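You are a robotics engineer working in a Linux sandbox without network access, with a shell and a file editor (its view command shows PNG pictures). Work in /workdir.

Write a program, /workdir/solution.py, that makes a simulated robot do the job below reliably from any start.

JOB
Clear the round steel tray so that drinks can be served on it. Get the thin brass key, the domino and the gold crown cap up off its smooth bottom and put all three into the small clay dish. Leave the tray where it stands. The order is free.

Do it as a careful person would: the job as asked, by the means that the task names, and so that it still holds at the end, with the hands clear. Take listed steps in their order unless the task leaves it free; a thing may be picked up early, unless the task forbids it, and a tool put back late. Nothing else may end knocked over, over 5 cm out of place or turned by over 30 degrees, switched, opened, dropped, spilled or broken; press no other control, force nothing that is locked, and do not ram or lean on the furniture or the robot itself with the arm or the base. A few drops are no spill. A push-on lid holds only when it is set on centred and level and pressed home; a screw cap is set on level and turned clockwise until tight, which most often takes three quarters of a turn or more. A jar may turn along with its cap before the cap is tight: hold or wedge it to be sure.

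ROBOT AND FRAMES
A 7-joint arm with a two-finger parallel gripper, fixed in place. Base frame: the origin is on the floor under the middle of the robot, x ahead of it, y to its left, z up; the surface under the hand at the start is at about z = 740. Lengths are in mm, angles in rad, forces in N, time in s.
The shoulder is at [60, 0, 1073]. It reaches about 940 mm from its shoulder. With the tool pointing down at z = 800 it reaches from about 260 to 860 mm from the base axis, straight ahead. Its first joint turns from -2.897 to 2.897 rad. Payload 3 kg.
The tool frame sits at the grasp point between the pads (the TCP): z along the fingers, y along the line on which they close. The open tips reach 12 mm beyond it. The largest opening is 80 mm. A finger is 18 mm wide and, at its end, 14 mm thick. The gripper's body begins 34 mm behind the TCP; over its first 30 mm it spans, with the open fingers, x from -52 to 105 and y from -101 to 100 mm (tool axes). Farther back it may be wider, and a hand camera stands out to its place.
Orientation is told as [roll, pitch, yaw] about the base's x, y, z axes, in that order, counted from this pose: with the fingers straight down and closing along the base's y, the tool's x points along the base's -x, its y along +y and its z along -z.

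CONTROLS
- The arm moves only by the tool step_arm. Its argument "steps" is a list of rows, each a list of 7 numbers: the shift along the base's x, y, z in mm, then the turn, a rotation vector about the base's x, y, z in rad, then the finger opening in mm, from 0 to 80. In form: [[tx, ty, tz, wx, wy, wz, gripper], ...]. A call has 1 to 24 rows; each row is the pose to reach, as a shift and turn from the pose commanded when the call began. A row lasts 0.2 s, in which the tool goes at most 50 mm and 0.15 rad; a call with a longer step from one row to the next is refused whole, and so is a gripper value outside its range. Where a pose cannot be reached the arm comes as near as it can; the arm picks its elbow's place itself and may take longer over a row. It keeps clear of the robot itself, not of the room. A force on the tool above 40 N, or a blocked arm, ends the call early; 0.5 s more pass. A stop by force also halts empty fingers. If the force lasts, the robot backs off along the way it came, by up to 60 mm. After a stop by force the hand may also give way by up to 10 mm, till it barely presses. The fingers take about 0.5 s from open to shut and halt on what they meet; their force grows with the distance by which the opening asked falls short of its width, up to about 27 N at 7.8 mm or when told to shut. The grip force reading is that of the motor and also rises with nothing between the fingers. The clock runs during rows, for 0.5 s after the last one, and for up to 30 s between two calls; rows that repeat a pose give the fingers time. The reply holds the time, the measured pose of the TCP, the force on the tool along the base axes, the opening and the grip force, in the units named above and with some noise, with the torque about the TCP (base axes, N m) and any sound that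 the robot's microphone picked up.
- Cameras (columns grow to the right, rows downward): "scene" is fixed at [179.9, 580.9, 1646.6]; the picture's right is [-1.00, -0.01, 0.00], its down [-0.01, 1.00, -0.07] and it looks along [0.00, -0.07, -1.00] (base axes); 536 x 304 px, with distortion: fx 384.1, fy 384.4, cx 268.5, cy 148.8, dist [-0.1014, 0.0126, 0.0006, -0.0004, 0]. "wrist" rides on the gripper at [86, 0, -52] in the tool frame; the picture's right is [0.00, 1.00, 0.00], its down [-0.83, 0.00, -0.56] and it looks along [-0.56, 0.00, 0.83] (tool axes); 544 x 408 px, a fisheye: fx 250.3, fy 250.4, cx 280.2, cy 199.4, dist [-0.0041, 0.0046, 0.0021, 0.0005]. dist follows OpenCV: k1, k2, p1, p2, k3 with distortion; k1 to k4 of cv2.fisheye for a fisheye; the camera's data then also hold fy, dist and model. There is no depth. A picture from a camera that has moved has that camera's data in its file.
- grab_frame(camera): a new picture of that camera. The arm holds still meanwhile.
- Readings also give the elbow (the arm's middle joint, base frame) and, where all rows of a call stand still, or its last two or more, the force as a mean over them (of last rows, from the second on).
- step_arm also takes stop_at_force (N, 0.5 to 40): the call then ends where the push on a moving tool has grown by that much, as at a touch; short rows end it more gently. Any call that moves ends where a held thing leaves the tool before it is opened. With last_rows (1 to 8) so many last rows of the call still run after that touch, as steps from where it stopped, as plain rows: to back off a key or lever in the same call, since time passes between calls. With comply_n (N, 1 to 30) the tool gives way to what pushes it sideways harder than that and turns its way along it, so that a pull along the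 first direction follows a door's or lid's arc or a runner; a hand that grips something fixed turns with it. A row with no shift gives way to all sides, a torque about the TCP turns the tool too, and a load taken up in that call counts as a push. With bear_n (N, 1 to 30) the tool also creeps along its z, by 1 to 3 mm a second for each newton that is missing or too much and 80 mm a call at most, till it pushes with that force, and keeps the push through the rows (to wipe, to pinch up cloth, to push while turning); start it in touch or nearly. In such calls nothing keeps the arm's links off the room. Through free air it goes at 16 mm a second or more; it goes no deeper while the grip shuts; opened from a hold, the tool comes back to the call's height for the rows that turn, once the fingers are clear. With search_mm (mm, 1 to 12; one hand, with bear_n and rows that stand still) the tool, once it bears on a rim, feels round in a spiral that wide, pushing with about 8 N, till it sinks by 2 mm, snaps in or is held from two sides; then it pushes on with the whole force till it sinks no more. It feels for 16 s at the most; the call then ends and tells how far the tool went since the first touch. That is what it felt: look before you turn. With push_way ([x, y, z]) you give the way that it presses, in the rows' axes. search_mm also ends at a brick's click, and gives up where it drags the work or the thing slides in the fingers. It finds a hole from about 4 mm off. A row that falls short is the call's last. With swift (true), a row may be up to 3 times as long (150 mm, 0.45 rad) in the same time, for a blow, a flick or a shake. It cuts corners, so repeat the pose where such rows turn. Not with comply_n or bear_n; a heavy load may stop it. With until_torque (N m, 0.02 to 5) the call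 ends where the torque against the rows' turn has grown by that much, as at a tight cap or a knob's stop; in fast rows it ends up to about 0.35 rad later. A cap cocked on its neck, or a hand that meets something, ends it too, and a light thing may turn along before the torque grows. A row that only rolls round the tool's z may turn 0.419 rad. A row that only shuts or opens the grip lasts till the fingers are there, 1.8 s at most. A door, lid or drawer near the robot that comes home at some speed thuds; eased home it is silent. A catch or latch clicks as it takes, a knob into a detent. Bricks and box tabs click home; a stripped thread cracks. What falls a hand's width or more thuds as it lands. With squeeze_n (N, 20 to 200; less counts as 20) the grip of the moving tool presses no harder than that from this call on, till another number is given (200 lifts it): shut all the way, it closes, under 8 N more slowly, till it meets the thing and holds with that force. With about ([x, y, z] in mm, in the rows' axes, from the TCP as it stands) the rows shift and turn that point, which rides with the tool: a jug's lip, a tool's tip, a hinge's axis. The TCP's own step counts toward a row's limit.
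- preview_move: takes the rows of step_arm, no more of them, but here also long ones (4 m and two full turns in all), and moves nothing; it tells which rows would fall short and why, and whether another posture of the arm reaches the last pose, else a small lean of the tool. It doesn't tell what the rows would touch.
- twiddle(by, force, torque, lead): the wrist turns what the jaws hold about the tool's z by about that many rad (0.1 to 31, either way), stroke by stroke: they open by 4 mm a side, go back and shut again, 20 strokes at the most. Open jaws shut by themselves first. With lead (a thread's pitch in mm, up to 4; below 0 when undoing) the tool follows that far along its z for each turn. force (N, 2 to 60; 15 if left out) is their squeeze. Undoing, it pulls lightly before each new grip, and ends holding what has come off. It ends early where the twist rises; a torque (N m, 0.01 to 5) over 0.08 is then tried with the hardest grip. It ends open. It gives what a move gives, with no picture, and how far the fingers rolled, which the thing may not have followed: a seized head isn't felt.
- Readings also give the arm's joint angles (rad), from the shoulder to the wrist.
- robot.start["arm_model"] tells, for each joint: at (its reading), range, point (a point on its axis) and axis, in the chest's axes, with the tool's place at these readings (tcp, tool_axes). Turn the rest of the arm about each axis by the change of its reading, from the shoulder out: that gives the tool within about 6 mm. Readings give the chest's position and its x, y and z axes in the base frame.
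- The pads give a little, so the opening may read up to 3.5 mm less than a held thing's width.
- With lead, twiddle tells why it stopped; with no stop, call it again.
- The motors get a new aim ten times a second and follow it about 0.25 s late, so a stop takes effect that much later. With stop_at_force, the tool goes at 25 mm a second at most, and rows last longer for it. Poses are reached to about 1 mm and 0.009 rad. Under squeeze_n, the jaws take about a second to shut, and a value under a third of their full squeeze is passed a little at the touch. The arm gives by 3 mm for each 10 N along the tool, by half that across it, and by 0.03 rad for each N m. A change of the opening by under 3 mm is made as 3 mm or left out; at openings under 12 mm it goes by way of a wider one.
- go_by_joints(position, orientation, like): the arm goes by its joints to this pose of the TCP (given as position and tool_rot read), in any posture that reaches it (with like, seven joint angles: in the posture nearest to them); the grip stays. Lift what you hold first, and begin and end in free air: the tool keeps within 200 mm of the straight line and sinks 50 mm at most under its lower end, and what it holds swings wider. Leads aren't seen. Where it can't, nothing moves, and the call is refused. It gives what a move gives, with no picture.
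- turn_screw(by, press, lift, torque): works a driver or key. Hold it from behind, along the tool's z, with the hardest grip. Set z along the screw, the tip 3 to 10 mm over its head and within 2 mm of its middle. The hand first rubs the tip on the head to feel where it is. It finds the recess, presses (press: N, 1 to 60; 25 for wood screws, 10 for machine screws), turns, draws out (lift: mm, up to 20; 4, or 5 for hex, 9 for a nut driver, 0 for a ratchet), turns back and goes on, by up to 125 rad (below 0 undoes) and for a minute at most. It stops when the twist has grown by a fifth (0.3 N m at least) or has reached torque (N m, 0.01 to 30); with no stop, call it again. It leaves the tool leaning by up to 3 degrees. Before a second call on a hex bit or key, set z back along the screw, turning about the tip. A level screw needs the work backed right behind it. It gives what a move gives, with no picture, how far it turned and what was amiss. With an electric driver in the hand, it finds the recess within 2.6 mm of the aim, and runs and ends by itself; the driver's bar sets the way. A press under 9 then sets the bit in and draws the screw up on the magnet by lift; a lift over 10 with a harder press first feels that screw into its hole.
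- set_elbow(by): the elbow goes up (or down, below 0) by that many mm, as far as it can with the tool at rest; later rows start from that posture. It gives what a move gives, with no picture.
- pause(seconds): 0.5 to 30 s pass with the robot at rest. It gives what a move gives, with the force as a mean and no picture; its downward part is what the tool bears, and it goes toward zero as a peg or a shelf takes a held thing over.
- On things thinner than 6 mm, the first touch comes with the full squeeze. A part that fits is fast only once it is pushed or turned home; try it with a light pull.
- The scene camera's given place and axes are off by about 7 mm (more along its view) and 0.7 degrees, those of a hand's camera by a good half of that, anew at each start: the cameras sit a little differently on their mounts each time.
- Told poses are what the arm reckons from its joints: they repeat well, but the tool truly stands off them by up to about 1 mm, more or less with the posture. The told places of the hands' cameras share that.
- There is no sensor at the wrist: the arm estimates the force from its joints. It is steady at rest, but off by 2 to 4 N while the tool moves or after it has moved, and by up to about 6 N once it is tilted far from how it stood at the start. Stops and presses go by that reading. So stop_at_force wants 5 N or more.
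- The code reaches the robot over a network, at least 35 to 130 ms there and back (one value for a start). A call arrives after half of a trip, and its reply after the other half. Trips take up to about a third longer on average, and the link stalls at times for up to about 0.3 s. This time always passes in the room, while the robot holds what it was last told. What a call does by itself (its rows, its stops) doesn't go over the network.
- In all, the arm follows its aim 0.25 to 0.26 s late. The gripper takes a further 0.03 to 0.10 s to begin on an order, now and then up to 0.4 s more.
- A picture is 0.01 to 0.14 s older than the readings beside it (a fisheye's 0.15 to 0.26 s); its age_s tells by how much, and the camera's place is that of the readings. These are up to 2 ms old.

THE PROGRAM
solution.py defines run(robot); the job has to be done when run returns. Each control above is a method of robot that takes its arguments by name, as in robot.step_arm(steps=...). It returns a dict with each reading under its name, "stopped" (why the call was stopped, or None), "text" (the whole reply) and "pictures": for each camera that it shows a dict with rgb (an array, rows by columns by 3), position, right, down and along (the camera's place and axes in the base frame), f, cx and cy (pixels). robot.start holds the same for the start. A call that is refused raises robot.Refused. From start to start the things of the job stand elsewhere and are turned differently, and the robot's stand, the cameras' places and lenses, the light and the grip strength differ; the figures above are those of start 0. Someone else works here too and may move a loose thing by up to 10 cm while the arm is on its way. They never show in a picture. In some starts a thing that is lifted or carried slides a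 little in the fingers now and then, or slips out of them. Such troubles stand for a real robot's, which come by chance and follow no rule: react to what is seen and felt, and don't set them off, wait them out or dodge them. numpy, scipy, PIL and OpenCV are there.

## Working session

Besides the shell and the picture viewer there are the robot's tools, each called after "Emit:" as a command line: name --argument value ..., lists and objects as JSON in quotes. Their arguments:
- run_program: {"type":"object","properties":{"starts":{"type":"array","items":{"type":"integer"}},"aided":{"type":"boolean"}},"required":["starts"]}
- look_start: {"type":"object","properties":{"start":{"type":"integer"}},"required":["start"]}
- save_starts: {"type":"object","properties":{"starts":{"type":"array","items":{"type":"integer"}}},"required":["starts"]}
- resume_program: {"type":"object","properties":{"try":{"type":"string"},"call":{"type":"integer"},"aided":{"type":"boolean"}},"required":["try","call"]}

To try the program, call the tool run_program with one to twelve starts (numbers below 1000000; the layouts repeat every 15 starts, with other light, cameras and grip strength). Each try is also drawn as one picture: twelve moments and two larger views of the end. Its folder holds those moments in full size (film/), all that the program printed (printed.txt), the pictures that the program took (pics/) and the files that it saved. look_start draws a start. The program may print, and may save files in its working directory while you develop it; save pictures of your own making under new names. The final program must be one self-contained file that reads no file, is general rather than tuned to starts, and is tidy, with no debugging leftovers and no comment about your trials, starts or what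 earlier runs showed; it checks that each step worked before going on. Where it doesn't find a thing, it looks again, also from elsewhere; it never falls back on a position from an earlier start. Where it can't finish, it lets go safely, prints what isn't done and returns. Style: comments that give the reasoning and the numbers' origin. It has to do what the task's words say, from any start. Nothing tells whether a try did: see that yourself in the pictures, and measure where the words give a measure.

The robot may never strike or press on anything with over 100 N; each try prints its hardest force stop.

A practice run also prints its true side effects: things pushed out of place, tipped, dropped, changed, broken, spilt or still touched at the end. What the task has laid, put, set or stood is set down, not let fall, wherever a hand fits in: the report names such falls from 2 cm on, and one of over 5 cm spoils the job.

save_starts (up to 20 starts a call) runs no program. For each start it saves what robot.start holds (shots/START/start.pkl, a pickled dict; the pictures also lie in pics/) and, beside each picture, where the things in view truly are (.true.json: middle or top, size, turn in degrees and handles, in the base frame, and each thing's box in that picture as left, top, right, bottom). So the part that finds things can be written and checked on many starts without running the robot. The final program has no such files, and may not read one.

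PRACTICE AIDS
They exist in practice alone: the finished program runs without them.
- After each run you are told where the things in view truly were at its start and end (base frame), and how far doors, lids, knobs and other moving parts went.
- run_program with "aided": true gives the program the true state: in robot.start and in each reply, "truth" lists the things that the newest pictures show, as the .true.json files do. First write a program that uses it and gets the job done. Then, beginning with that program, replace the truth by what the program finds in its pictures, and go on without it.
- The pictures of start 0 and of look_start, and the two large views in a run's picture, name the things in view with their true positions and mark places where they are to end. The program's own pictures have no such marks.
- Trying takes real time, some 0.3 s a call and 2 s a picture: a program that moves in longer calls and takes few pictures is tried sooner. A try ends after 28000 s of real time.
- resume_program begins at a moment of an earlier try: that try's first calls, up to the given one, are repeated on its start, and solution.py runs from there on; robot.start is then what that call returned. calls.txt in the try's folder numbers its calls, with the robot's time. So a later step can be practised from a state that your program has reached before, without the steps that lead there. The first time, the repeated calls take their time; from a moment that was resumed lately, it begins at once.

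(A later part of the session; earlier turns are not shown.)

```bash
cd /workdir; ls; ls runs | tail -12; cmp dev/main.py solution.py && echo same; wc -l dev/main.py
```

```text
dev
m.png
m_scene.png
m_wrist.png
pics
runs
shots
show.py
solution.py
start0
013_start1
013_start3
013_start5
013_start8
014_start100
014_start101
014_start102
014_start103
014_start104
014_start105
014_start106
014_start107
same
964 dev/main.py
```

```bash
cd /workdir; sed -n 1,460p dev/main.py
```

```text
"""Clear the steel tray: put the key, the domino and the crown cap into the clay dish.

The scene camera shows roughly where the tray and the dish stand. The wrist camera,
calibrated on the tray's two circles, does the rest: things are found by their outlines,
since the tray mirrors the room and colour alone would mislead. Each thing is pinched with
the hand upright and the fingertips on the surface, carried low and set down by touch.
What lies too far off or too tight for that is first drawn clear under a fingertip.

Lengths are in mm and angles in rad. A pose is [x, y, z, yaw, pitch] of the TCP; a positive
pitch leans the fingers toward the camera's side. Sizes and profiles were measured on the
things themselves; those of the hand come from the robot's description and its pictures.
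"""
from contextlib import suppress
from dataclasses import dataclass, replace
from itertools import product

import cv2
import numpy as np
from scipy.optimize import least_squares
from scipy.spatial.transform import Rotation

TABLE = 740                 # from the task; every descent ends by touch
TRAY_FLOOR, DISH_FLOOR = TABLE + 4, TABLE + 6
FLANGE = TABLE + 41         # middle of the tray's broad, sloping brim
# Walls as (radii, heights over the table), taken at their tightest.
TRAY_WALL = ((90, 113, 143, 151), (4, 37, 46, 46))
DISH_WALL = ((56, 62, 70), (6, 35, 35))
# A carried thing passes 8 mm over each rim, so one that slips has little way to fall.
OVER_TRAY, OVER_DISH = TABLE + 54, TABLE + 43

DOWN = np.diag([-1.0, 1.0, -1.0])       # the tool's axes at zero yaw and pitch
CAMERA = np.array([86, 0, -52])         # the wrist camera in the tool frame
# Yaws are counted from the bearing off the shoulder and stay within the last joint's
# 166 degrees. The camera then looks back from beyond the hand, with the least glare.
TURNS = np.radians(np.arange(160, -81, -15))
BEST_TURN = np.radians(150)
SPARE_REACH = 14            # nearer to full stretch the arm no longer holds its path
LET_GO = 6                  # opening by this much frees a thing from the pads' give
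LEAST_GAP = 2               # about the error of a calibrated sighting

# Scores of an outline: about 0.5 in plain view, 0.1 for what chance edges make of it.
SURE, FAINT = 0.25, 0.15


class Trouble(Exception):
    """A step did not work; the caller looks again and decides anew."""


# ---------------------------------------------------------------- geometry

def unit(angle):
    return np.stack([np.cos(angle), np.sin(angle)], axis=-1)


def turned(points, angle):
    c, s = np.cos(angle), np.sin(angle)
    x, y = points[..., 0], points[..., 1]
    return np.stack([c * x - s * y, s * x + c * y], axis=-1)


def distance(a, b):
    return np.linalg.norm(a[..., :2] - b[..., :2], axis=-1)


def grid(xs, ys, zs):
    return np.array(np.meshgrid(xs, ys, zs), float).reshape(3, -1).T


def up(height):
    return np.array([0, 0, height, 0, 0])


def tool_axes(pose):
    return Rotation.from_euler('yz', [pose[4], pose[3]]).as_matrix() @ DOWN


def in_room(points, pose):
    return pose[:3] + points @ tool_axes(pose).T


def resting_pose(points, spot, xy, z, yaw, pitch):
    """The pose that has the tool's `spot` over xy and the lowest of its `points` at z."""
    axes = tool_axes([0, 0, 0, yaw, pitch])
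    return np.array([*(xy - axes[:2] @ spot), z - (points @ axes[2]).min(), yaw, pitch])


def wall_gap(points, middle, wall):
    """The least distance from the points to a round wall, counted solid down to the table."""
    radii = np.arange(wall[0][0], wall[0][-1] + 1)
    above = points[:, 2:] - TABLE - np.interp(radii, *wall)
    return np.hypot(distance(points, middle)[:, None] - radii, np.maximum(above, 0)).min()


# The underside of the gripper's body, its shoulders, the block behind it and the camera.
BODY = np.vstack([grid([-14, 14], np.linspace(-90, 90, 19), [-34]),
                  grid([-24, 24], np.linspace(-101, 101, 19), [-43]),
                  grid([-52, -36], [-22, 0, 22], [-46]),
                  grid([67, 86, 105], [-18, 0, 18], [-34])])
TIPS = np.array([0, 0, 12])


def fingers(opening):
    """Points on the fingers, which are 18 wide and thicken from 14 to 25 toward the hand."""
    levels = ((12, (0, 7, 14)), (2, (0, 14)), (-8, (17,)), (-18, (25,)))
    return np.vstack([grid([-9, 0, 9], np.outer([-1, 1], opening / 2 + np.array(out)).ravel(), [z])
                      for z, out in levels])


# ---------------------------------------------------------------- the things

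def circle(radius, count, x=0.0):
    """An outline: rows of x, y and the direction outward."""
    angle = np.arange(count) * 2 * np.pi / count
    return np.c_[unit(angle) * radius + [x, 0], angle]


def rounded_box(a, b, corner):
    rows = [(x, b, np.pi / 2) for x in np.linspace(corner - a, a - corner, int(a - corner))]
    rows += [(a, y, 0) for y in np.linspace(corner - b, b - corner, int(b - corner))]
    inset = corner * (1 - np.sqrt(0.5))
    rows += [(a - inset, side * (b - inset), side * np.pi / 4) for side in (-1, 1)]
    return np.vstack([rows, np.array(rows) * [-1, -1, 1] + [0, 0, np.pi]])


def ramp(value, low, high):
    return np.clip((value - low) / (high - low), 0, 1)


# Colours go by ratios of the channels, which light and shade change little.
def goldness(rgb):
    log = np.log(rgb + 10)
    return ramp(2 * log[..., 1] - log[..., 0] - log[..., 2], 0.08, 0.28)


def whiteness(rgb):
    return ramp(rgb[..., 2] / (rgb[..., 0] + 10), 0.22, 0.38) * ramp(rgb[..., 2], 15, 35)


def redness(rgb):
    return ramp(np.log((rgb[..., 0] + 10) / (rgb[..., 1] + 10)), 0.3, 0.5)


@dataclass(frozen=True, eq=False)
class Shape:
    """One way in which a thing can lie."""
    name: str
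    outlines: tuple         # pairs of a height over the support and the outline there
    period: int = 0         # degrees after which it looks the same; 0 if it is round
    colour: object = None
    spot: float = 0         # radius of the patch that has this colour
    height: float = 0
    parts: tuple = ()       # what it covers, as (back end, front end, half width) of each part
    grips: tuple = ()       # pairs of the hand's yaw against the thing and the width there


# The key's origin is the middle of its bow, the only part with sides square enough to pinch.
KEY_OUTLINE = np.vstack([rounded_box(11.2, 11.3, 5), circle(2.9, 14, -4.1),
                         *(grid([15, 20, 25, 30], [4 * side], [side * np.pi / 2]) for side in (-1, 1))])
CAP_GRIPS = tuple((yaw, 33) for yaw in np.arange(24) * np.pi / 12)
KEY = Shape('key', ((2.4, KEY_OUTLINE),), 360, goldness, 10,
            2.4, ((-11.5, 11.5, 11.5), (11.5, 38, 4.5)), ((0, 22.5), (np.pi, 22.5)))
DOMINO = Shape('domino', ((10, rounded_box(22, 11, 1.5)),), 180, whiteness, 10,
               10, ((-22, 22, 11),), ((0, 22), (np.pi, 22), (np.pi / 2, 44), (-np.pi / 2, 44)))
DOMINO_ON_EDGE = Shape('domino', ((22, rounded_box(22, 5, 1.5)),), 180, whiteness, 4,
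                       22, ((-22, 22, 5),), ((0, 10), (np.pi, 10)))
# By the light, the cap shows its skirt or only its crown; upturned, it shows its rim.
CAP = Shape('crown cap', ((5, circle(15.6, 48)),), 0, goldness, 13, 8, ((-16.5, 16.5, 16.5),), CAP_GRIPS)
CAPS = (CAP, *(replace(CAP, outlines=((8, circle(radius, 48)),)) for radius in (14.4, 16.3)))
THINGS = {'key': (KEY,), 'domino': (DOMINO, DOMINO_ON_EDGE), 'crown cap': CAPS}

TRAY = Shape('tray', ((4.5, circle(96.8, 120)), (44.6, circle(149, 120))))
DISH = Shape('dish', ((34, np.vstack([circle(69, 90), circle(64, 90)])),), 0, redness, 55)


@dataclass(frozen=True, eq=False)
class Sighting:
    shape: Shape
    xy: np.ndarray
    z: float                # height of what it lies on
    yaw: float = 0
    score: float = 0

    def footprint(self):
        """Points on its underside."""
        flat = np.vstack([grid(np.linspace(back, front, 6), [-half, 0, half], [0])
                          if self.shape.period else circle(half, 24)
                          for back, front, half in self.shape.parts])
        return np.c_[self.xy + turned(flat, self.yaw), np.full(len(flat), self.z)]

    def gap(self, points):
        """The least distance from the points to this thing; below 0 inside it."""
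        local = turned(points[:, :2] - self.xy, -self.yaw)
        above = points[:, 2] - self.z - self.shape.height
        gaps = []
        for back, front, half in self.shape.parts:
            if self.shape.period:
                out = np.abs(local - [(back + front) / 2, 0]) - [(front - back) / 2, half]
                beside = np.linalg.norm(np.maximum(out, 0), axis=1) + np.minimum(out.max(axis=1), 0)
            else:
                beside = np.linalg.norm(local, axis=1) - half
            gaps.append(np.where(above > 0, np.maximum(beside, above), beside).min())
        return min(gaps)


# ---------------------------------------------------------------- seeing

class Picture:
    """A camera's picture. `hand` lists polygons in the room that hide what is behind them."""

    def __init__(self, data, hand=(), error=np.zeros(6)):
        self.data, self.hand = data, hand
        self.rgb = np.asarray(data['rgb'], np.float32)
        self.correct(error)

    def correct(self, error):
        """Allow for the mount's error: a shift and a turn in the camera's own axes."""
        told = np.array([self.data[axis] for axis in ('right', 'down', 'along')], float)
        self.position = self.data['position'] + error[:3] @ told
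        self.axes = Rotation.from_rotvec(error[3:]).as_matrix() @ told

    def project(self, points):
        """Pixels of points in the room, by OpenCV's two lens models."""
        x, y, z = np.moveaxis((points - self.position) @ self.axes.T, -1, 0)
        data, k = self.data, self.data['dist']
        if data.get('model') == 'fisheye':
            off_axis = np.hypot(x, y) + 1e-9
            angle = np.arctan2(off_axis, z)
            scale = angle * np.polyval([*k[::-1], 1], angle ** 2) / off_axis
            u, v = x * scale, y * scale
        else:
            x, y = x / np.maximum(z, 1), y / np.maximum(z, 1)
            r2 = np.minimum(x * x + y * y, 2)   # the polynomial folds back far outside the frame
            scale = np.polyval([k[4], k[1], k[0], 1], r2)
            u = x * scale + 2 * k[2] * x * y + k[3] * (r2 + 2 * x * x)
            v = y * scale + k[2] * (r2 + 2 * y * y) + 2 * k[3] * x * y
        return np.stack([data['cx'] + data['f'] * u, data['cy'] + data['fy'] * v], axis=-1)

    def aim(self):
        """Where the line of sight meets the table."""
        return (self.position + self.axes[2] * (TABLE - self.position[2]) / self.axes[2, 2])[:2]

    def open_part(self):
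        """A mask without the hand and the black corners outside a fisheye's image circle."""
        mask = np.ones(self.rgb.shape[:2], np.uint8)
        if self.data.get('model') == 'fisheye':
            v, u = np.indices(mask.shape)
            mask[np.hypot(u - self.data['cx'], v - self.data['cy']) > mask.shape[1] / 2] = 0
        for part in self.hand:
            cv2.fillPoly(mask, [self.project(part).round().astype(np.int32)], 0)
        return cv2.erode(mask, np.ones((7, 7), np.uint8), borderValue=0)

    def sample(self, pixels):
        """The colours at these pixels, and which of them are in plain view."""
        pixels = pixels.astype(np.float32)
        rgb = cv2.remap(self.rgb, pixels, None, cv2.INTER_LINEAR, borderMode=cv2.BORDER_REPLICATE)
        return rgb, cv2.remap(self.open_part(), pixels, None, cv2.INTER_NEAREST) > 0


def hand_in_view(pose, opening):
    """The gripper's body and fingers as the wrist camera sees them."""
    across = np.linspace(-110, 110, 23)
    body = np.vstack([grid([19], across, [-34]), grid([45], -across, [-80])])
    finger = np.array([(9, 14, 13), (9, -1, 13), (-9, -1, 13), (-10, -1, -8), (-11, 4, -34),
                       (11, 28, -34), (10, 26, -16)]) + [0, opening / 2, 0]
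    return [in_room(part, pose) for part in (body, finger, finger * [1, -1, 1])]


def edge_field(rgb, seen):
    """Edges as vectors at twice their angle, so it doesn't matter which side is the darker.

    Each is scaled by the strongest edge close by plus the grain: a dim edge in the shade
    counts nearly as much as one in the sun.
    """
    log = np.log(cv2.GaussianBlur(rgb, (0, 0), 1.0) + 25)
    slope = cv2.Sobel(log, cv2.CV_32F, 1, 0) + 1j * cv2.Sobel(log, cv2.CV_32F, 0, 1)
    field = (slope * slope).sum(axis=2) * seen
    strength = np.abs(field)
    grain = 4 * np.median(strength[seen]) + 1e-3
    field /= cv2.dilate(strength, np.ones((5, 5), np.uint8)) + grain
    return cv2.GaussianBlur(np.dstack([field.real, field.imag]).astype(np.float32), (0, 0), 0.8)


def colour_weight(rgb, seen, shape, pixel):
    """For each place, how well the patch around it has the shape's colour."""
    size = 2 * int(shape.spot / pixel) + 1
    disc = cv2.getStructuringElement(cv2.MORPH_ELLIPSE, (size, size)).astype(np.float32)
    coloured = shape.colour(cv2.GaussianBlur(rgb, (0, 0), 1.5)) * seen
    share = cv2.filter2D(coloured, -1, disc) / (cv2.filter2D(seen.astype(np.float32), -1, disc) + 1)
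    return ramp(share, 0.1, 0.45)       # pips, holes and glare take up to half of the patch


def outline_scores(field, outline, yaw):
    """How well the outline, given in pixels, lies on edges at each place of the field."""
    size = int(np.hypot(*outline[:, :2].T).max()) + 2
    kernel = np.zeros((2 * size + 1, 2 * size + 1, 2), np.float32)
    u, v = (turned(outline, yaw) + size).round().astype(int).T
    np.add.at(kernel, (v, u), unit(2 * (outline[:, 2] + yaw)) / len(outline))
    return sum(cv2.filter2D(field[..., i], -1, kernel[..., i], borderType=cv2.BORDER_CONSTANT)
               for i in (0, 1))


def pose_scores(field, outline, poses, sides):
    """The same for a list of places and yaws, counting so many of the four sides, the weakest."""
    yaw = poses[:, 2:]
    where = (poses[:, None, :2] + turned(outline, yaw)).astype(np.float32)
    edges = cv2.remap(field, where, None, cv2.INTER_LINEAR)
    fit = (edges * unit(2 * (outline[:, 2] + yaw))).sum(axis=2)
    side = np.round(outline[:, 2] / (np.pi / 2)) % 4
    return np.sort([fit[:, side == k].mean(axis=1) for k in range(4)], axis=0)[:sides].mean(axis=0)


def match(picture, shape, middle, radius, z, allowed=None):
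    """The best sighting of the shape within `radius` of `middle`, lying at the height z.

    The picture is redrawn as seen from straight above at each outline's height; there the
    outline has its true size and only shifts and turns.
    """
    size = max(np.hypot(*outline[:, :2].T).max() for _, outline in shape.outlines)
    away = np.linalg.norm(picture.position - [*middle, z])
    pixel = max(0.9 * away / picture.data['f'], 0.6, size / 90)     # about the camera's own
    half = int((radius + size) / pixel) + 4
    xy = middle + (np.dstack(np.indices((2 * half + 1,) * 2)[::-1]) - half) * pixel
    layers = []
    for height, outline in shape.outlines:
        plane = np.dstack([xy, np.full(xy.shape[:2], z + height)])
        rgb, seen = picture.sample(picture.project(plane))
        if not seen.any():
            return Sighting(shape, middle, z)
        layers.append((edge_field(rgb, seen), outline / [pixel, pixel, 1]))
    weight = np.float32(distance(xy, middle) <= radius) / len(layers)
    if allowed:
        weight *= allowed(xy)
    if shape.colour:
        weight *= colour_weight(rgb, seen, shape, pixel)

    # A highlight or a shadow can pass for two sides of a small thing, but not for the others.
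    sides = 2 if shape.name in THINGS else 4
    step = 6                # degrees; the ends of a thing are then a pixel or two off at most
    near = np.linspace(-1, 1, 9)

    def refined(u, v, yaw):
        poses = grid(u + 1.5 * near, v + 1.5 * near, yaw + np.radians(step * near) if shape.period else 0)
        scores = weight[v, u] * sum(pose_scores(*layer, poses, sides) for layer in layers)
        best = poses[scores.argmax()]
        return Sighting(shape, middle + (best[:2] - half) * pixel, z, best[2], scores.max())

    peaks = []
    for yaw in np.radians(np.arange(0, shape.period or 1, step)):
        scores = weight * sum(outline_scores(*layer, yaw) for layer in layers)
        for _ in range(2):
            v, u = map(int, np.unravel_index(scores.argmax(), scores.shape))
            peaks.append((scores[v, u], u, v, yaw))
            cv2.circle(scores, (u, v), int(size / pixel), 0, -1)
    return best_of(refined(*peak[1:]) for peak in sorted(peaks)[-20:])


def best_of(sightings):
    return max(sightings, key=lambda sighting: sighting.score)


def mount_error(pictures, tray):
    """The wrist camera's error on its mount, from pictures of the tray from several poses.

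    Only the right error puts the tray's two circles on their edges in all of them at once.
    """
    rings = np.vstack([np.c_[outline[:, :2], np.full(len(outline), TABLE + height)]
                       for height, outline in TRAY.outlines])
    along = np.c_[turned(rings, np.pi / 2) / 100, np.zeros(len(rings))]

    def sightings(error):
        for picture in pictures:
            picture.correct(error)
        return [match(picture, TRAY, tray, 40, TABLE) for picture in pictures]

    def edge_points(picture, xy):
        """The steepest change within 2.5 px across each point of the circles."""
        points = rings + [*xy, 0]
        pixels = picture.project(points)
        across = turned(picture.project(points + along) - pixels, np.pi / 2)
        across /= np.linalg.norm(across, axis=1, keepdims=True)
        offsets = np.linspace(-3.25, 3.25, 27)
        rgb, seen = picture.sample(pixels[:, None] + offsets[:, None] * across[:, None])
        log = np.log(cv2.GaussianBlur(rgb, (13, 1), 3) + 25)
        change = np.linalg.norm(log[:, 6:] - log[:, :-6], axis=2)
        peak = change.argmax(axis=1)
        good = seen.all(axis=1) & (peak > 0) & (peak < 20) & (change.max(axis=1) > 0.06)
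        return rings[good], across[good], (pixels + offsets[peak + 3, None] * across)[good]

    def misfit(guess, edges):
        # The mount is off by about 4 mm and 0.007 rad; doubled, as the edges err together.
        misses = [2 * guess[:3] / 4, 2 * guess[3:6] / 0.007]
        for picture, (points, across, pixels) in zip(pictures, edges):
            picture.correct(guess[:6])
            miss = ((picture.project(points + [*guess[6:], 0]) - pixels) * across).sum(axis=1)
            misses.append(0.7 * np.arcsinh(miss / 0.7))     # reflections count for little
        return np.concatenate(misses)

    # An error along the view changes the circles' size, so it is scanned for first.
    error = max((np.array([0, 0, depth, 0, 0, 0.0]) for depth in range(-15, 16, 3)),
                key=lambda error: sum(seen.score for seen in sightings(error)))
    for _ in range(3):
        found = sightings(error)
        edges = [edge_points(picture, seen.xy) for picture, seen in zip(pictures, found)]
        error = least_squares(misfit, np.r_[error, found[-1].xy], x_scale='jac', args=(edges,)).x[:6]
    found = sightings(error)
    if any(seen.score < FAINT or distance(seen.xy, found[-1].xy) > 3 for seen in found):
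        raise Trouble('the views of the tray do not agree')
    return error


# ---------------------------------------------------------------- moving

class Arm:
    def __init__(self, robot):
        self.robot = robot
        start = robot.start
        joints = np.array(start['arm_model']['point'])
        self.shoulder = joints[1] + start['chest position']
        self.length = np.linalg.norm(joints[3] - joints[1]) + np.linalg.norm(joints[5] - joints[3])
        self.opening = start['width']
        # With the hand down, the first and the last joint tell how often the yaw has gone round.
        self.pose = np.array([0, 0, 0, start['joint angles'][0] - start['joint angles'][6], 0])
        self.note(start)

    def note(self, reply):
        self.width, self.stopped = reply['width'], reply.get('stopped')
        self.axes = Rotation.from_euler('xyz', reply['tool_rot']).as_matrix() @ DOWN
        pitch, _, yaw = Rotation.from_matrix(self.axes @ DOWN).as_euler('yxz')
        yaw += 2 * np.pi * np.round((self.pose[3] - yaw) / (2 * np.pi))
        self.pose = np.array([*reply['position'], yaw, pitch])

    def bearing(self, point):
        return np.arctan2(point[1] - self.shoulder[1], point[0] - self.shoulder[0])

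    def spare_reach(self, pose):
        """How much farther the arm could stretch. By the arm's model, the wrist's middle
        lies 207 behind the TCP and 88 beside the tool's axis."""
        axis = tool_axes(pose)[:, 2]
        wrist = pose[:3] - 207 * axis - self.shoulder
        return self.length - np.hypot(wrist @ axis, np.linalg.norm(np.cross(wrist, axis)) - 88)

    def path(self, goal, step=40):
        """Poses up to the goal on an arc round the shoulder, in rows of a permitted length."""
        ends = np.array([self.pose, goal])
        change = goal - self.pose
        count = int(max(np.linalg.norm(change[:3]) / step, np.abs(change[3:]).sum() / 0.14)) + 1
        bearings = [self.bearing(end) for end in ends]
        radii = distance(ends, self.shoulder)
        count = max(count, int(abs(bearings[1] - bearings[0]) * radii.max() / 40) + 1)
        poses = np.linspace(*ends, count + 1)
        poses[:, :2] = self.shoulder[:2] + (np.linspace(*radii, count + 1)[:, None]
                                            * unit(np.linspace(*bearings, count + 1)))
        return poses[1:]

    def rows(self, poses):
        rows = []
        for pose in poses:
            turn = Rotation.from_matrix(tool_axes(pose) @ self.axes.T).as_rotvec()
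            if turn[2] * (pose[3] - self.pose[3]) < -1:     # over half a turn: keep its sense
                turn *= 1 - 2 * np.pi / np.linalg.norm(turn)
```

```bash
cd /workdir; sed -n 460,1000p dev/main.py
```

```text
                turn *= 1 - 2 * np.pi / np.linalg.norm(turn)
            rows.append(np.r_[pose[:3] - self.pose[:3], turn, np.clip(self.opening, 0, 80)].tolist())
        return rows

    def can_reach(self, goal, *further):
        """Ask the arm itself, which also knows its joints' ends."""
        way = self.path(goal)
        way = way[::-(len(way) // 16 + 1)][::-1]
        return 'would fall short' not in self.robot.preview_move(steps=self.rows([*way, *further]))

    def send(self, poses, **options):
        # The arm lags by 0.25 s and a picture by as much: two more rows let it settle.
        rows = self.rows(poses)
        self.note(self.robot.step_arm(steps=rows + rows[-1:] * 2, **options))

    def follow(self, poses):
        for first in range(0, len(poses), 18):
            part = poses[first:first + 18]
            self.send(part)
            if self.stopped:
                raise Trouble(self.stopped)
            miss = np.abs(self.pose - part[-1])
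            if miss[:3].max() > 5 or miss[3:].max() > 0.05:
                raise Trouble('the arm fell short')

    def go(self, goal, step=40):
        self.follow(self.path(goal, step))

    def rise(self, tips):
        """Straight up, till the fingertips are at least that high."""
        lowest = in_room(fingers(self.width), self.pose)[:, 2].min()
        if tips > lowest + 1:
            self.go(self.pose + up(tips - lowest), 15)

    def grip(self, opening):
        self.opening = opening
        self.send([self.pose])

    def touch(self, pose):
        """Sink till something bears the hand, 4 mm past the pose at most. Tells how far
        above the pose that was."""
        self.send(self.path(pose + up(14), 6)[-20:], stop_at_force=10)
        if not self.stopped:
            # 6 N is just over the error of the force; short rows keep the touch gentle.
            self.send(self.path(pose + up(-4), 2), stop_at_force=6)
        return self.pose[2] - pose[2]


# ---------------------------------------------------------------- the job

class Job:
    def __init__(self, robot):
        self.robot, self.arm = robot, Arm(robot)
        self.error = np.zeros(6)    # of the wrist camera's mount
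        self.tray = self.dish = None
        self.lying = {}             # things last seen outside the dish
        self.placed = {}            # things last seen, or set down, in the dish
        self.confirmed = set()      # those of them that the last look at the dish showed
        self.failed = []            # sightings whose handling did not work
        self.clues = {}             # where each thing was last seen, or slipped out
        self.lost = set()           # things that a whole search did not find

    # ---- looking

    def picture(self, camera='wrist'):
        data = self.robot.grab_frame(camera=camera)['pictures'][camera]
        if camera == 'scene':
            return Picture(data)
        return Picture(data, hand_in_view(self.arm.pose, self.arm.width), self.error)

    def view(self, xy, height=170, turn=150, pitch=22):
        """A picture with the wrist camera over xy, or as near to that as the arm gets.

        The camera looks 34 degrees off the fingers, so 22 degrees of pitch give a view from
        nearly straight above; from 170 mm it takes in the tray's whole bottom.
        """
        arm = self.arm
        arm.opening = 80            # the fingers hide the least when wide open
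        for less_turn, share in product((0, 30, 60), (1, 0.4)):
            yaw = arm.bearing(xy) + np.radians(turn - less_turn)
            pose = resting_pose(CAMERA, CAMERA, xy, TABLE + height, yaw, np.radians(pitch * share))
            while arm.spare_reach(pose) < SPARE_REACH + 5 and distance(pose, arm.shoulder) > 400:
                pose[:2] -= 5 * unit(arm.bearing(pose))
            if arm.can_reach(pose):
                with suppress(Trouble):
                    arm.go(pose)
                    return self.picture()
        raise Trouble('no pose gives that view')

    def wide_pictures(self):
        """The scene as it is, then both cameras with the arm in one place after another."""
        scene = self.picture('scene')
        yield scene
        for swing in (0, 0.6, -0.6, 1.2, -1.2):
            spot = self.arm.shoulder[:2] + 560 * unit(self.arm.bearing(scene.aim()) + swing)
            with suppress(Trouble):
                yield self.view(spot, 380, 100)
                yield self.picture('scene')

    def guesses(self, shape, last_seen):
        """Places where the tray or the dish may stand, the likeliest first."""
        if last_seen is not None:
            yield last_seen
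        for picture in self.wide_pictures():
            # A wide picture is of use about as far out as the camera is high.
            found = match(picture, shape, picture.aim(), 0.8 * (picture.position[2] - TABLE), TABLE)
            if found.score > SURE:
                yield found.xy

    def calibrate(self):
        """Views that differ in height, yaw, pitch and place tell the mount's errors apart."""
        for guess in self.guesses(TRAY, None):
            aside = guess + 70 * unit(self.arm.bearing(guess) - np.pi / 2)
            try:
                pictures = [self.view(aside, 300, 60, 20), self.view(guess, 185, 70, 12), self.view(guess)]
                self.error = mount_error(pictures, guess)
            except Trouble as trouble:
                print(f'Looking for the tray again: {trouble}.')
                continue
            self.tray = guess
            return
        raise Trouble('the tray was not found')

    def view_vessel(self, shape, last_seen, turn):
        """The place of the tray or the dish, and a picture from over its middle."""
        for xy in self.guesses(shape, last_seen):
            for _ in range(2):
                picture = self.view(xy, turn=turn)
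                found = match(picture, shape, xy, 130, TABLE)     # it may be moved by 100
                if found.score < FAINT:
                    break
                if found.score > SURE and distance(found.xy, xy) < 30:
                    return found.xy, picture
                xy = found.xy
        raise Trouble(f'the {shape.name} was not found')

    def support(self, xy):
        """The height at which a thing lies with its middle at xy."""
        out = distance(xy, self.tray)
        return np.select([out < 105, out < 149, distance(xy, self.dish) < 64],
                         [TRAY_FLOOR, TABLE + np.interp(out, *TRAY_WALL), DISH_FLOOR], TABLE)

    def find(self, picture, name, middle, radius, level=TRAY_FLOOR):
        """The best sighting of a thing around `middle`, on supports near that level."""
        def allowed(xy):
            return np.abs(self.support(xy) - level) < 10

        rough = best_of(match(picture, shape, middle, radius, level, allowed) for shape in THINGS[name])
        z = float(self.support(rough.xy))
        # One thing may pass for another; the place goes to the one that fits it best.
        found = best_of(match(picture, shape, rough.xy, 8, z)
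                        for shapes in THINGS.values() for shape in shapes)
        return found if found.shape.name == name and rough.score > 0 else replace(rough, score=0)

    def missing(self):
        return [name for name in THINGS if name not in self.confirmed]

    def record(self, thing):
        name = thing.shape.name
        self.clues[name] = thing.xy
        if distance(thing.xy, self.dish) < 60:
            self.placed[name] = thing
            self.confirmed.add(name)
            self.lying.pop(name, None)
        else:
            self.lying[name] = thing
            self.confirmed.discard(name)
            self.placed.pop(name, None)

    def inspect_dish(self, sought=()):
        """See what is in the dish; from other sides too, if glare or shade hides a thing."""
        self.confirmed = set()
        for turn in (150, 90, 30):
            self.dish, picture = self.view_vessel(DISH, self.dish, turn)
            for name in self.missing():
                thing = self.find(picture, name, self.dish, 52)
                if thing.score > SURE:
                    self.record(thing)
                elif name in self.placed:
                    # Where it was put, a part of the outline will do: another may lie on it.
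                    put = self.placed[name]
                    if match(picture, put.shape, put.xy, 6, put.z).score > FAINT:
                        self.confirmed.add(name)
            if self.confirmed >= {*self.placed, *sought}:
                return

    def inspect_tray(self):
        self.lying = {}
        self.tray, picture = self.view_vessel(TRAY, self.tray, 150)
        for name in self.missing():
            thing = self.find(picture, name, self.tray, 100)
            if thing.score > SURE:
                self.record(thing)

    def search(self, name):
        """Look for a thing that is not on the tray's bottom: where it last was, in the dish,
        then over the tray and the table around. Tells whether it was found."""
        if name in self.clues and self.search_at(name, self.clues[name], 200, 150):
            return True
        self.inspect_dish([name])
        if name in self.confirmed:
            return True
        between = (self.tray + self.dish) / 2
        ring = between + 280 * unit(self.arm.bearing(between) + np.arange(6) * np.pi / 3)
        # Nearer than 350 to the shoulder, the hand would be over the robot's own stand.
        spots = [self.tray, between, self.dish, *ring[distance(ring, self.arm.shoulder) > 350]]
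        return any(self.search_at(name, spot, 250, 100) for spot in spots)

    def search_at(self, name, spot, height, turn):
        """A glimpse counts only if a close view shows the thing at the same place."""
        with suppress(Trouble):
            picture = self.view(spot, height, turn)
            glimpses = [self.find(picture, name, spot, 0.8 * height, level) for level in (TABLE, FLANGE)]
            for glimpse in sorted(glimpses, key=lambda glimpse: -glimpse.score):
                if glimpse.score > FAINT and distance(glimpse.xy, self.arm.shoulder) > 300:
                    thing = self.find(self.view(glimpse.xy, turn=130), name, glimpse.xy, 10, glimpse.z)
                    if thing.score > SURE:
                        self.record(thing)
                        return True
        return False

    def still_there(self, thing):
        """Whether a last look, from just above, shows the thing where it was seen."""
        seen = match(self.picture(), thing.shape, thing.xy, 10, thing.z)
        period = np.radians(thing.shape.period or 360)
        twist = abs((seen.yaw - thing.yaw + period / 2) % period - period / 2)
        # This view is aslant, so it is less exact lengthwise, where the pads forgive more too.
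        along, across = np.abs(turned(seen.xy - thing.xy, -self.arm.pose[3]))
        return seen.score > FAINT and along < 7 and across < 3.5 and twist < 0.25

    # ---- planning

    def room(self, points, thing):
        """The least distance from the points to the walls and to the other things."""
        others = [other.gap(points) for name, other in self.lying.items() if name != thing.shape.name]
        return min(wall_gap(points, self.tray, TRAY_WALL), wall_gap(points, self.dish, DISH_WALL), *others)

    def grasps(self, thing, margin=0):
        """Upright grasps as (cost, pose, opening, width), the best first.

        A leaning hand would miss the key's thin edge and squeeze the cap's sloping skirt out.
        """
        bearing = self.arm.bearing(thing.xy)
        found = []
        for (grip_yaw, width), play in product(thing.shape.grips, (14, 9)):
            turn = (thing.yaw + grip_yaw - bearing - TURNS[-1]) % (2 * np.pi) + TURNS[-1]
            pose = resting_pose(TIPS, TIPS, thing.xy, thing.z, bearing + turn, 0)
            if turn > TURNS[0] + 0.2 or self.arm.spare_reach(pose) < SPARE_REACH + margin:
                continue
            finger_gap = self.room(in_room(fingers(width + play), pose), thing)
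            body_gap = self.room(in_room(BODY, pose), thing)
            if finger_gap >= LEAST_GAP + margin and body_gap >= LEAST_GAP:
                # Room comes first, then play round the thing, a good view and the narrow way.
                cost = (3 * max(0, 6 - finger_gap) + 3 * max(0, 4 - body_gap) - 0.5 * play
                        + 1.5 * abs(turn - BEST_TURN) + 0.2 * width)
                found.append((cost, pose, width + play, width))
        return sorted(found, key=lambda grasp: grasp[0])

    def drag_shifts(self, thing):
        """Free, straight shifts to where the thing can be grasped, the shortest first."""
        if thing.z > DISH_FLOOR:
            # From the brim it only has to pass the inner edge; then it slides down itself.
            yield (self.tray - thing.xy) * (1 - 100 / distance(thing.xy, self.tray))
            return
        least = min(self.room(thing.footprint(), thing), 3) - 0.5
        # The table's edge is on the robot's side, so on the table the far side is preferred.
        outward = 40 if thing.z == TABLE else 0
        bearing = self.arm.bearing(thing.xy)
        for length, heading in sorted(product(range(15, 136, 10), np.arange(24) * np.pi / 12),
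                                      key=lambda shift: shift[0] - outward * np.cos(shift[1] - bearing)):
            way = [replace(thing, xy=thing.xy + part * unit(heading))
                   for part in np.linspace(length, 0, length // 10 + 1, endpoint=False)]
            # It lags behind the finger by about 3 mm, hence that much more and a margin.
            if (all(self.support(on.xy) == thing.z and self.room(on.footprint(), thing) >= least
                    for on in way) and self.grasps(way[0], margin=6)):
                yield (length + 3) * unit(heading)

    def drags(self, thing, shift):
        """Poses with the shut fingertips on the thing, as (cost, pose), the best first."""
        found = []
        for turn, pitch, back in product(TURNS, np.radians([0, 10, 20, 28, 36, 44]), (0, 5)):
            # Leaning, the hand reaches farther and touches with its tips' rear edge.
            edge = TIPS - [(9 if pitch else 0) - back, 0, 0]
            pose = resting_pose(fingers(0), edge, thing.xy, thing.z + thing.shape.height,
                                self.arm.bearing(thing.xy) + turn, pitch)
            way = [pose + [*(part * shift), 0, 0, 0] for part in (0, 0.5, 1)]
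            reach = min(self.arm.spare_reach(on) for on in way)
            if reach < SPARE_REACH / 2:
                continue
            hand = np.vstack([BODY, fingers(0)])
            gap = min(self.room(in_room(hand, on), thing) for on in way[:1 if thing.z > DISH_FLOOR else 3])
            if gap > 0.5:
                found.append((3 * max(0, 6 - gap) + 0.5 * max(0, SPARE_REACH - reach) + 5 * pitch
                              + abs(turn - BEST_TURN) + 0.5 * back, pose))
        return sorted(found, key=lambda drag: drag[0])

    def places(self, thing, grasp, opening):
        """Where to set the held thing down in the dish, as (cost, pose, thing), the best first.

        Three things fit side by side, with room for the fingers, if they lie well out
        like spokes, 120 degrees apart.
        """
        held = (thing.footprint() - grasp[:3]) @ tool_axes(grasp)
        low_parts = np.vstack([held, fingers(opening)])
        spokes = [other.xy - self.dish for other in self.placed.values()]
        found = []
        for turn, along, across in product(TURNS, range(-36, 37, 3), (0, -10, 10, -20, 20)):
            yaw = self.arm.bearing(self.dish) + turn
            spoke = turned(np.array([along, across]), yaw)
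            poses = (resting_pose(low_parts, TIPS, self.dish + spoke, DISH_FLOOR, yaw, pitch)
                     for pitch in np.radians([0, 8, 16, 24, 32]))
            pose = next((pose for pose in poses if self.arm.spare_reach(pose) >= SPARE_REACH), None)
            if pose is None:
                continue
            points = in_room(low_parts, pose)
            wall = wall_gap(points, self.dish, DISH_WALL)
            if wall < LEAST_GAP or self.room(in_room(BODY, pose), thing) < LEAST_GAP:
                continue
            laid = replace(thing, xy=self.dish + spoke, z=DISH_FLOOR, yaw=thing.yaw + yaw - grasp[3])
            beside = min([other.gap(points) for other in self.placed.values()], default=4)
            # The cosine of 120 degrees is -0.5.
            uneven = sum(abs(0.5 + spoke @ other / (np.hypot(*spoke) * np.hypot(*other) + 1))
                         for other in spokes)
            cost = (3 * max(0, 4 - wall) + 2 * max(0, 4 - beside) + 12 * uneven - 0.5 * np.hypot(*spoke)
                    + 0.1 * abs(across) + 15 * pose[4] + abs(turn - BEST_TURN))
            found.append((cost, pose, laid))
        return sorted(found, key=lambda place: place[0])

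    # ---- handling

    def hover(self, plans, thing, last_look):
        """Go 55 mm over the first plan that is in reach, which clears every rim."""
        for plan in plans[:12]:
            pose = plan[1]
            if self.arm.can_reach(pose + up(55), pose):
                self.arm.go(pose + up(55))
                if last_look and not self.still_there(thing):
                    raise Trouble(f'the {thing.shape.name} is not where it was seen')
                return plan
        raise Trouble(f'the {thing.shape.name} is out of reach')

    def drag(self, thing, last_look):
        """Draw the thing to a better place: it sticks to the pads more than to what it lies on."""
        arm = self.arm
        for shift in self.drag_shifts(thing):
            plans = self.drags(thing, shift)
            if plans:
                break
        else:
            raise Trouble(f'there is no way to get at the {thing.shape.name}')
        _, pose = self.hover(plans, thing, last_look)
        arm.grip(0)
        if not -1.8 < arm.touch(pose) < 12:      # higher if it leans on a wall
            raise Trouble(f'the fingertips did not meet the {thing.shape.name}')
        # 3 mm into the arm's give press with 10 N at most. The brim falls by 0.3 a millimetre;
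        # sinking less than that, the fingertips never get down to it.
        sink = 0.2 * np.hypot(*shift) if thing.z > DISH_FLOOR else 0
        start, end = arm.pose + up(-3), arm.pose + [*shift, -3 - sink, 0, 0]
        way = np.linspace(start, end, min(int(np.hypot(*shift) / 5), 18) + 2)
        arm.send([*way, end, end + up(10)])
        if arm.stopped:
            raise Trouble(arm.stopped)
        self.clues[thing.shape.name] = thing.xy + shift
        arm.rise(OVER_TRAY + 5)

    def check_hold(self, name, width):
        """The pads give, so the opening reads a little under the width; far off, the hold is bad."""
        if not -3 < self.arm.width - width < 2:
            raise Trouble(f'the {name} is not held (opening {self.arm.width:.1f} mm)')

    def carry(self, pose):
        """Take the held thing over its place, as low as the rims allow."""
        way = self.arm.path(pose, 25)
        # 195 mm from the tray's middle, the key's tip too has left the tray's rim.
        tips = np.interp(distance(way, self.tray), [195, 225], [OVER_TRAY, OVER_DISH])
        way[:, 2] = tips + np.linspace(TIPS[2], pose[2] - DISH_FLOOR, len(way) + 1)[1:]
        self.arm.follow(way)

    def bring_over_dish(self, thing, grasp, width):
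        """Carry the thing to a free place in the dish, following the dish if it is moved."""
        for _ in range(3):
            plans = self.places(thing, grasp, width + LET_GO)[:12]
            plan = next((plan for plan in plans if self.arm.can_reach(plan[1] + up(45), plan[1])), None)
            if plan is None:
                raise Trouble('no place in the dish is in reach')
            self.carry(plan[1])
            dish = match(self.picture(), DISH, self.dish, 130, TABLE)
            if dish.score < FAINT:
                dish = match(self.picture('scene'), DISH, self.dish, 130, TABLE)
                if dish.score < SURE:
                    break
            elif distance(dish.xy, self.dish) < 5:
                return plan[1:]
            shift, self.dish = dish.xy - self.dish, dish.xy
            self.placed = {name: replace(other, xy=other.xy + shift) for name, other in self.placed.items()}
        raise Trouble('the dish is not where it was seen')

    def release(self, width):
        """Ease off first, or the opening pads would drag the dish or the tray along."""
        self.arm.go(self.arm.pose + up(1))
        self.arm.grip(width + LET_GO)

    def transfer(self, thing, plans, last_look):
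        """Pinch the thing up and set it down in the dish."""
        arm, name = self.arm, thing.shape.name
        _, grasp, opening, width = self.hover(plans, thing, last_look)
        arm.grip(opening)
        if abs(arm.touch(grasp)) > 2:           # the key is only 2.4 thick
            raise Trouble(f'the fingers did not get down beside the {name}')
        arm.grip(0)
        try:
            self.check_hold(name, width)
        except Trouble:
            arm.grip(opening)
            raise
        try:
            arm.rise(OVER_TRAY)
            self.check_hold(name, width)
            place, laid = self.bring_over_dish(thing, grasp, width)
            self.check_hold(name, width)
            if arm.touch(place) > 12:           # more than on top of another thing
                raise Trouble(f'the {name} did not get down into the dish')
            self.check_hold(name, width)
        except Trouble:
            self.give_up_hold(name, grasp)
            raise
        self.release(width)
        self.placed[name], self.clues[name] = laid, laid.xy
        arm.rise(OVER_TRAY + 5)

    def give_up_hold(self, name, grasp):
        """Put back what the fingers still hold, or else note where it was lost."""
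        arm = self.arm
        arm.grip(0)
        if arm.width > 1.5:
            arm.rise(OVER_TRAY)
            arm.go(np.r_[grasp[:2], OVER_TRAY + TIPS[2], grasp[3:]], 25)
            arm.touch(grasp)
            self.release(arm.width)
        else:
            self.clues[name] = arm.pose[:2]

    def fetch_one(self):
        """Move a thing into the dish, or toward being grasped.

        The key goes first, as it is the hardest to fit in later; then what can be grasped as
        it lies, which makes room for drawing the rest clear. What has failed waits its turn.
        """
        choices = [(self.failures(thing), name != 'key', self.grasps(thing), thing)
                   for name, thing in sorted(self.lying.items())]
        failures, _, plans, thing = min(choices, key=lambda choice: (*choice[:2], not choice[2]))
        # Seen in the same place after a failed try, it needs no last look from a worse angle.
        last_look = not failures
        try:
            if plans and failures < 2:
                self.transfer(thing, plans, last_look)
            else:
                self.drag(thing, last_look)
        except Trouble:
            self.failed.append(thing)
            raise

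    def failures(self, thing):
        return sum(old.shape.name == thing.shape.name and distance(old.xy, thing.xy) < 4
                   for old in self.failed)

    def clear_tray(self):
        self.calibrate()
        self.inspect_dish()
        for _ in range(16):         # three rounds do it; the rest are for drags and slips
            self.inspect_tray()
            for name in THINGS:
                if name not in {*self.confirmed, *self.lying, *self.lost} and not self.search(name):
                    self.lost.add(name)
            if not self.lying:
                return
            try:
                self.fetch_one()
            except Trouble as trouble:
                print(f'Looking again: {trouble}.')
                self.arm.rise(OVER_TRAY + 5)
            if set(self.placed) != self.confirmed:
                self.inspect_dish()
        raise Trouble('too many tries')

    def withdraw(self):
        """End with the hand empty and well clear of everything."""
        arm = self.arm
        if arm.opening == 0 and arm.width > 1.5:
            arm.touch(np.r_[arm.pose[:2], self.support(arm.pose[:2]) + TIPS[2], arm.pose[3:]])
            self.release(arm.width)
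        arm.rise(TABLE + 150)


def run(robot):
    job = Job(robot)
    for step in (job.clear_tray, job.withdraw):
        try:
            step()
        except (Trouble, robot.Refused) as trouble:
            print(f'Stopped: {trouble}.')
    if job.missing():
        print('Not done, as not seen in the dish:', ', '.join(job.missing()) + '.')
    else:
        print('Done: the key, the domino and the crown cap lie in the dish.')
```

```bash
cd /workdir; ls runs/014_start104 runs/014_start104/film runs/014_start104/pics; cat runs/014_start104/printed.txt; cat runs/014_start104/calls.txt | cut -c1-220
```

```text
runs/014_start104:
calls.txt
film
film.png
pics
printed.txt
solution.py

runs/014_start104/film:
00_0s.png
01_12s.png
02_25s.png
03_37s.png
04_56s.png
05_73s.png
06_91s.png
07_108s.png
08_130s.png
09_146s.png
10_175s.png
11_201s.png

runs/014_start104/pics:
000_scene.json
000_scene.png
000_wrist.json
000_wrist.png
001_scene.json
001_scene.png
006_wrist.json
006_wrist.png
009_wrist.json
009_wrist.png
013_wrist.json
013_wrist.png
014_scene.json
014_scene.png
017_wrist.json
017_wrist.png
021_wrist.json
021_wrist.png
025_wrist.json
025_wrist.png
035_wrist.json
035_wrist.png
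045_wrist.json
045_wrist.png
049_wrist.json
049_wrist.png
052_wrist.json
052_wrist.png
063_wrist.json
063_wrist.png
066_wrist.json
066_wrist.png
077_wrist.json
077_wrist.png
080_wrist.json
080_wrist.png
083_wrist.json
083_wrist.png
092_wrist.json
092_wrist.png
096_wrist.json
096_wrist.png
100_wrist.json
100_wrist.png
103_wrist.json
103_wrist.png
107_wrist.json
107_wrist.png
110_wrist.json
110_wrist.png
114_wrist.json
114_wrist.png
117_wrist.json
117_wrist.png
121_wrist.json
121_wrist.png
135_wrist.json
135_wrist.png
138_wrist.json
138_wrist.png
141_wrist.json
141_wrist.png
145_wrist.json
145_wrist.png
154_wrist.json
154_wrist.png
163_wrist.json
163_wrist.png
167_wrist.json
167_wrist.png
Looking again: stopped in row 10: the held thing left the tool; the commanded pose is now the measured one.
Looking again: stopped in row 6: the held thing left the tool; the commanded pose is now the measured one.
Done: the key, the domino and the crown cap lie in the dish.
1 0.0 s grab_frame
2 0.4 s preview_move
3 5.0 s step_arm
4 6.5 s step_arm
5 6.6 s grab_frame
6 6.6 s preview_move
7 8.4 s step_arm
8 8.4 s grab_frame
9 8.5 s preview_move
10 11.8 s step_arm
11 11.9 s grab_frame
12 13.4 s grab_frame
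13 13.6 s preview_move
14 16.2 s step_arm
15 16.2 s grab_frame
16 18.5 s preview_move
17 21.0 s step_arm
18 21.1 s grab_frame
19 24.6 s preview_move
20 26.6 s step_arm
21 26.6 s grab_frame
22 28.4 s step_arm
23 31.0 s step_arm
24 33.8 s step_arm
25 35.1 s step_arm
26 36.9 s step_arm
27 37.4 s preview_move
28 40.5 s step_arm
29 40.5 s grab_frame
30 42.5 s step_arm
31 45.0 s step_arm
32 46.2 s step_arm
33 47.3 s step_arm
34 49.1 s step_arm
35 49.1 s preview_move
36 50.9 s step_arm
37 51.0 s grab_frame
38 53.5 s preview_move
39 56.0 s step_arm
40 56.1 s grab_frame
41 58.9 s preview_move
42 60.7 s step_arm
43 60.7 s grab_frame
44 61.9 s step_arm
45 64.5 s step_arm
46 67.3 s step_arm
47 69.6 s step_arm
48 71.2 s step_arm
49 71.2 s preview_move
50 73.0 s step_arm
51 73.0 s grab_frame
52 75.8 s preview_move
53 77.5 s step_arm
54 77.6 s grab_frame
55 78.9 s step_arm
56 81.5 s step_arm
57 84.3 s step_arm
58 85.5 s step_arm
59 87.3 s step_arm
60 87.7 s preview_move
61 91.2 s step_arm
62 91.3 s grab_frame
63 91.8 s preview_move
64 93.7 s step_arm
65 93.8 s grab_frame
66 94.3 s preview_move
67 96.2 s step_arm
68 96.3 s grab_frame
69 97.5 s step_arm
70 98.7 s step_arm
71 101.1 s step_arm
72 102.3 s step_arm
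73 102.3 s preview_move
74 105.1 s step_arm
75 105.1 s grab_frame
76 107.8 s preview_move
77 109.2 s step_arm
78 109.3 s grab_frame
79 110.8 s preview_move
80 114.5 s step_arm
81 114.6 s grab_frame
82 117.2 s preview_move
83 119.8 s step_arm
84 119.8 s grab_frame
85 120.5 s preview_move
86 123.1 s step_arm
87 123.1 s grab_frame
88 123.8 s preview_move
89 128.2 s step_arm
90 128.2 s grab_frame
91 129.7 s preview_move
92 132.1 s step_arm
93 132.1 s grab_frame
94 133.6 s preview_move
95 135.3 s step_arm
96 135.4 s grab_frame
97 135.9 s preview_move
98 138.1 s step_arm
99 138.2 s grab_frame
100 139.3 s step_arm
101 142.0 s step_arm
102 144.7 s step_arm
103 145.9 s step_arm
104 147.6 s step_arm
105 148.0 s preview_move
106 149.7 s step_arm
107 150.8 s step_arm
108 152.2 s step_arm
109 152.2 s preview_move
110 155.6 s step_arm
111 155.6 s grab_frame
112 156.3 s preview_move
113 159.5 s step_arm
114 159.6 s grab_frame
115 161.1 s preview_move
116 162.7 s step_arm
117 162.7 s grab_frame
118 163.3 s preview_move
119 165.5 s step_arm
120 165.5 s grab_frame
121 166.9 s step_arm
122 169.5 s step_arm
123 172.1 s step_arm
124 173.4 s step_arm
125 175.2 s step_arm
126 175.6 s preview_move
127 179.6 s step_arm
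128 179.6 s grab_frame
129 181.6 s step_arm
130 184.3 s step_arm
131 185.5 s step_arm
132 186.6 s step_arm
133 188.4 s step_arm
134 188.4 s preview_move
135 192.4 s step_arm
136 192.4 s grab_frame
137 195.1 s preview_move
138 199.0 s step_arm
139 199.1 s grab_frame
140 201.1 s step_arm
```

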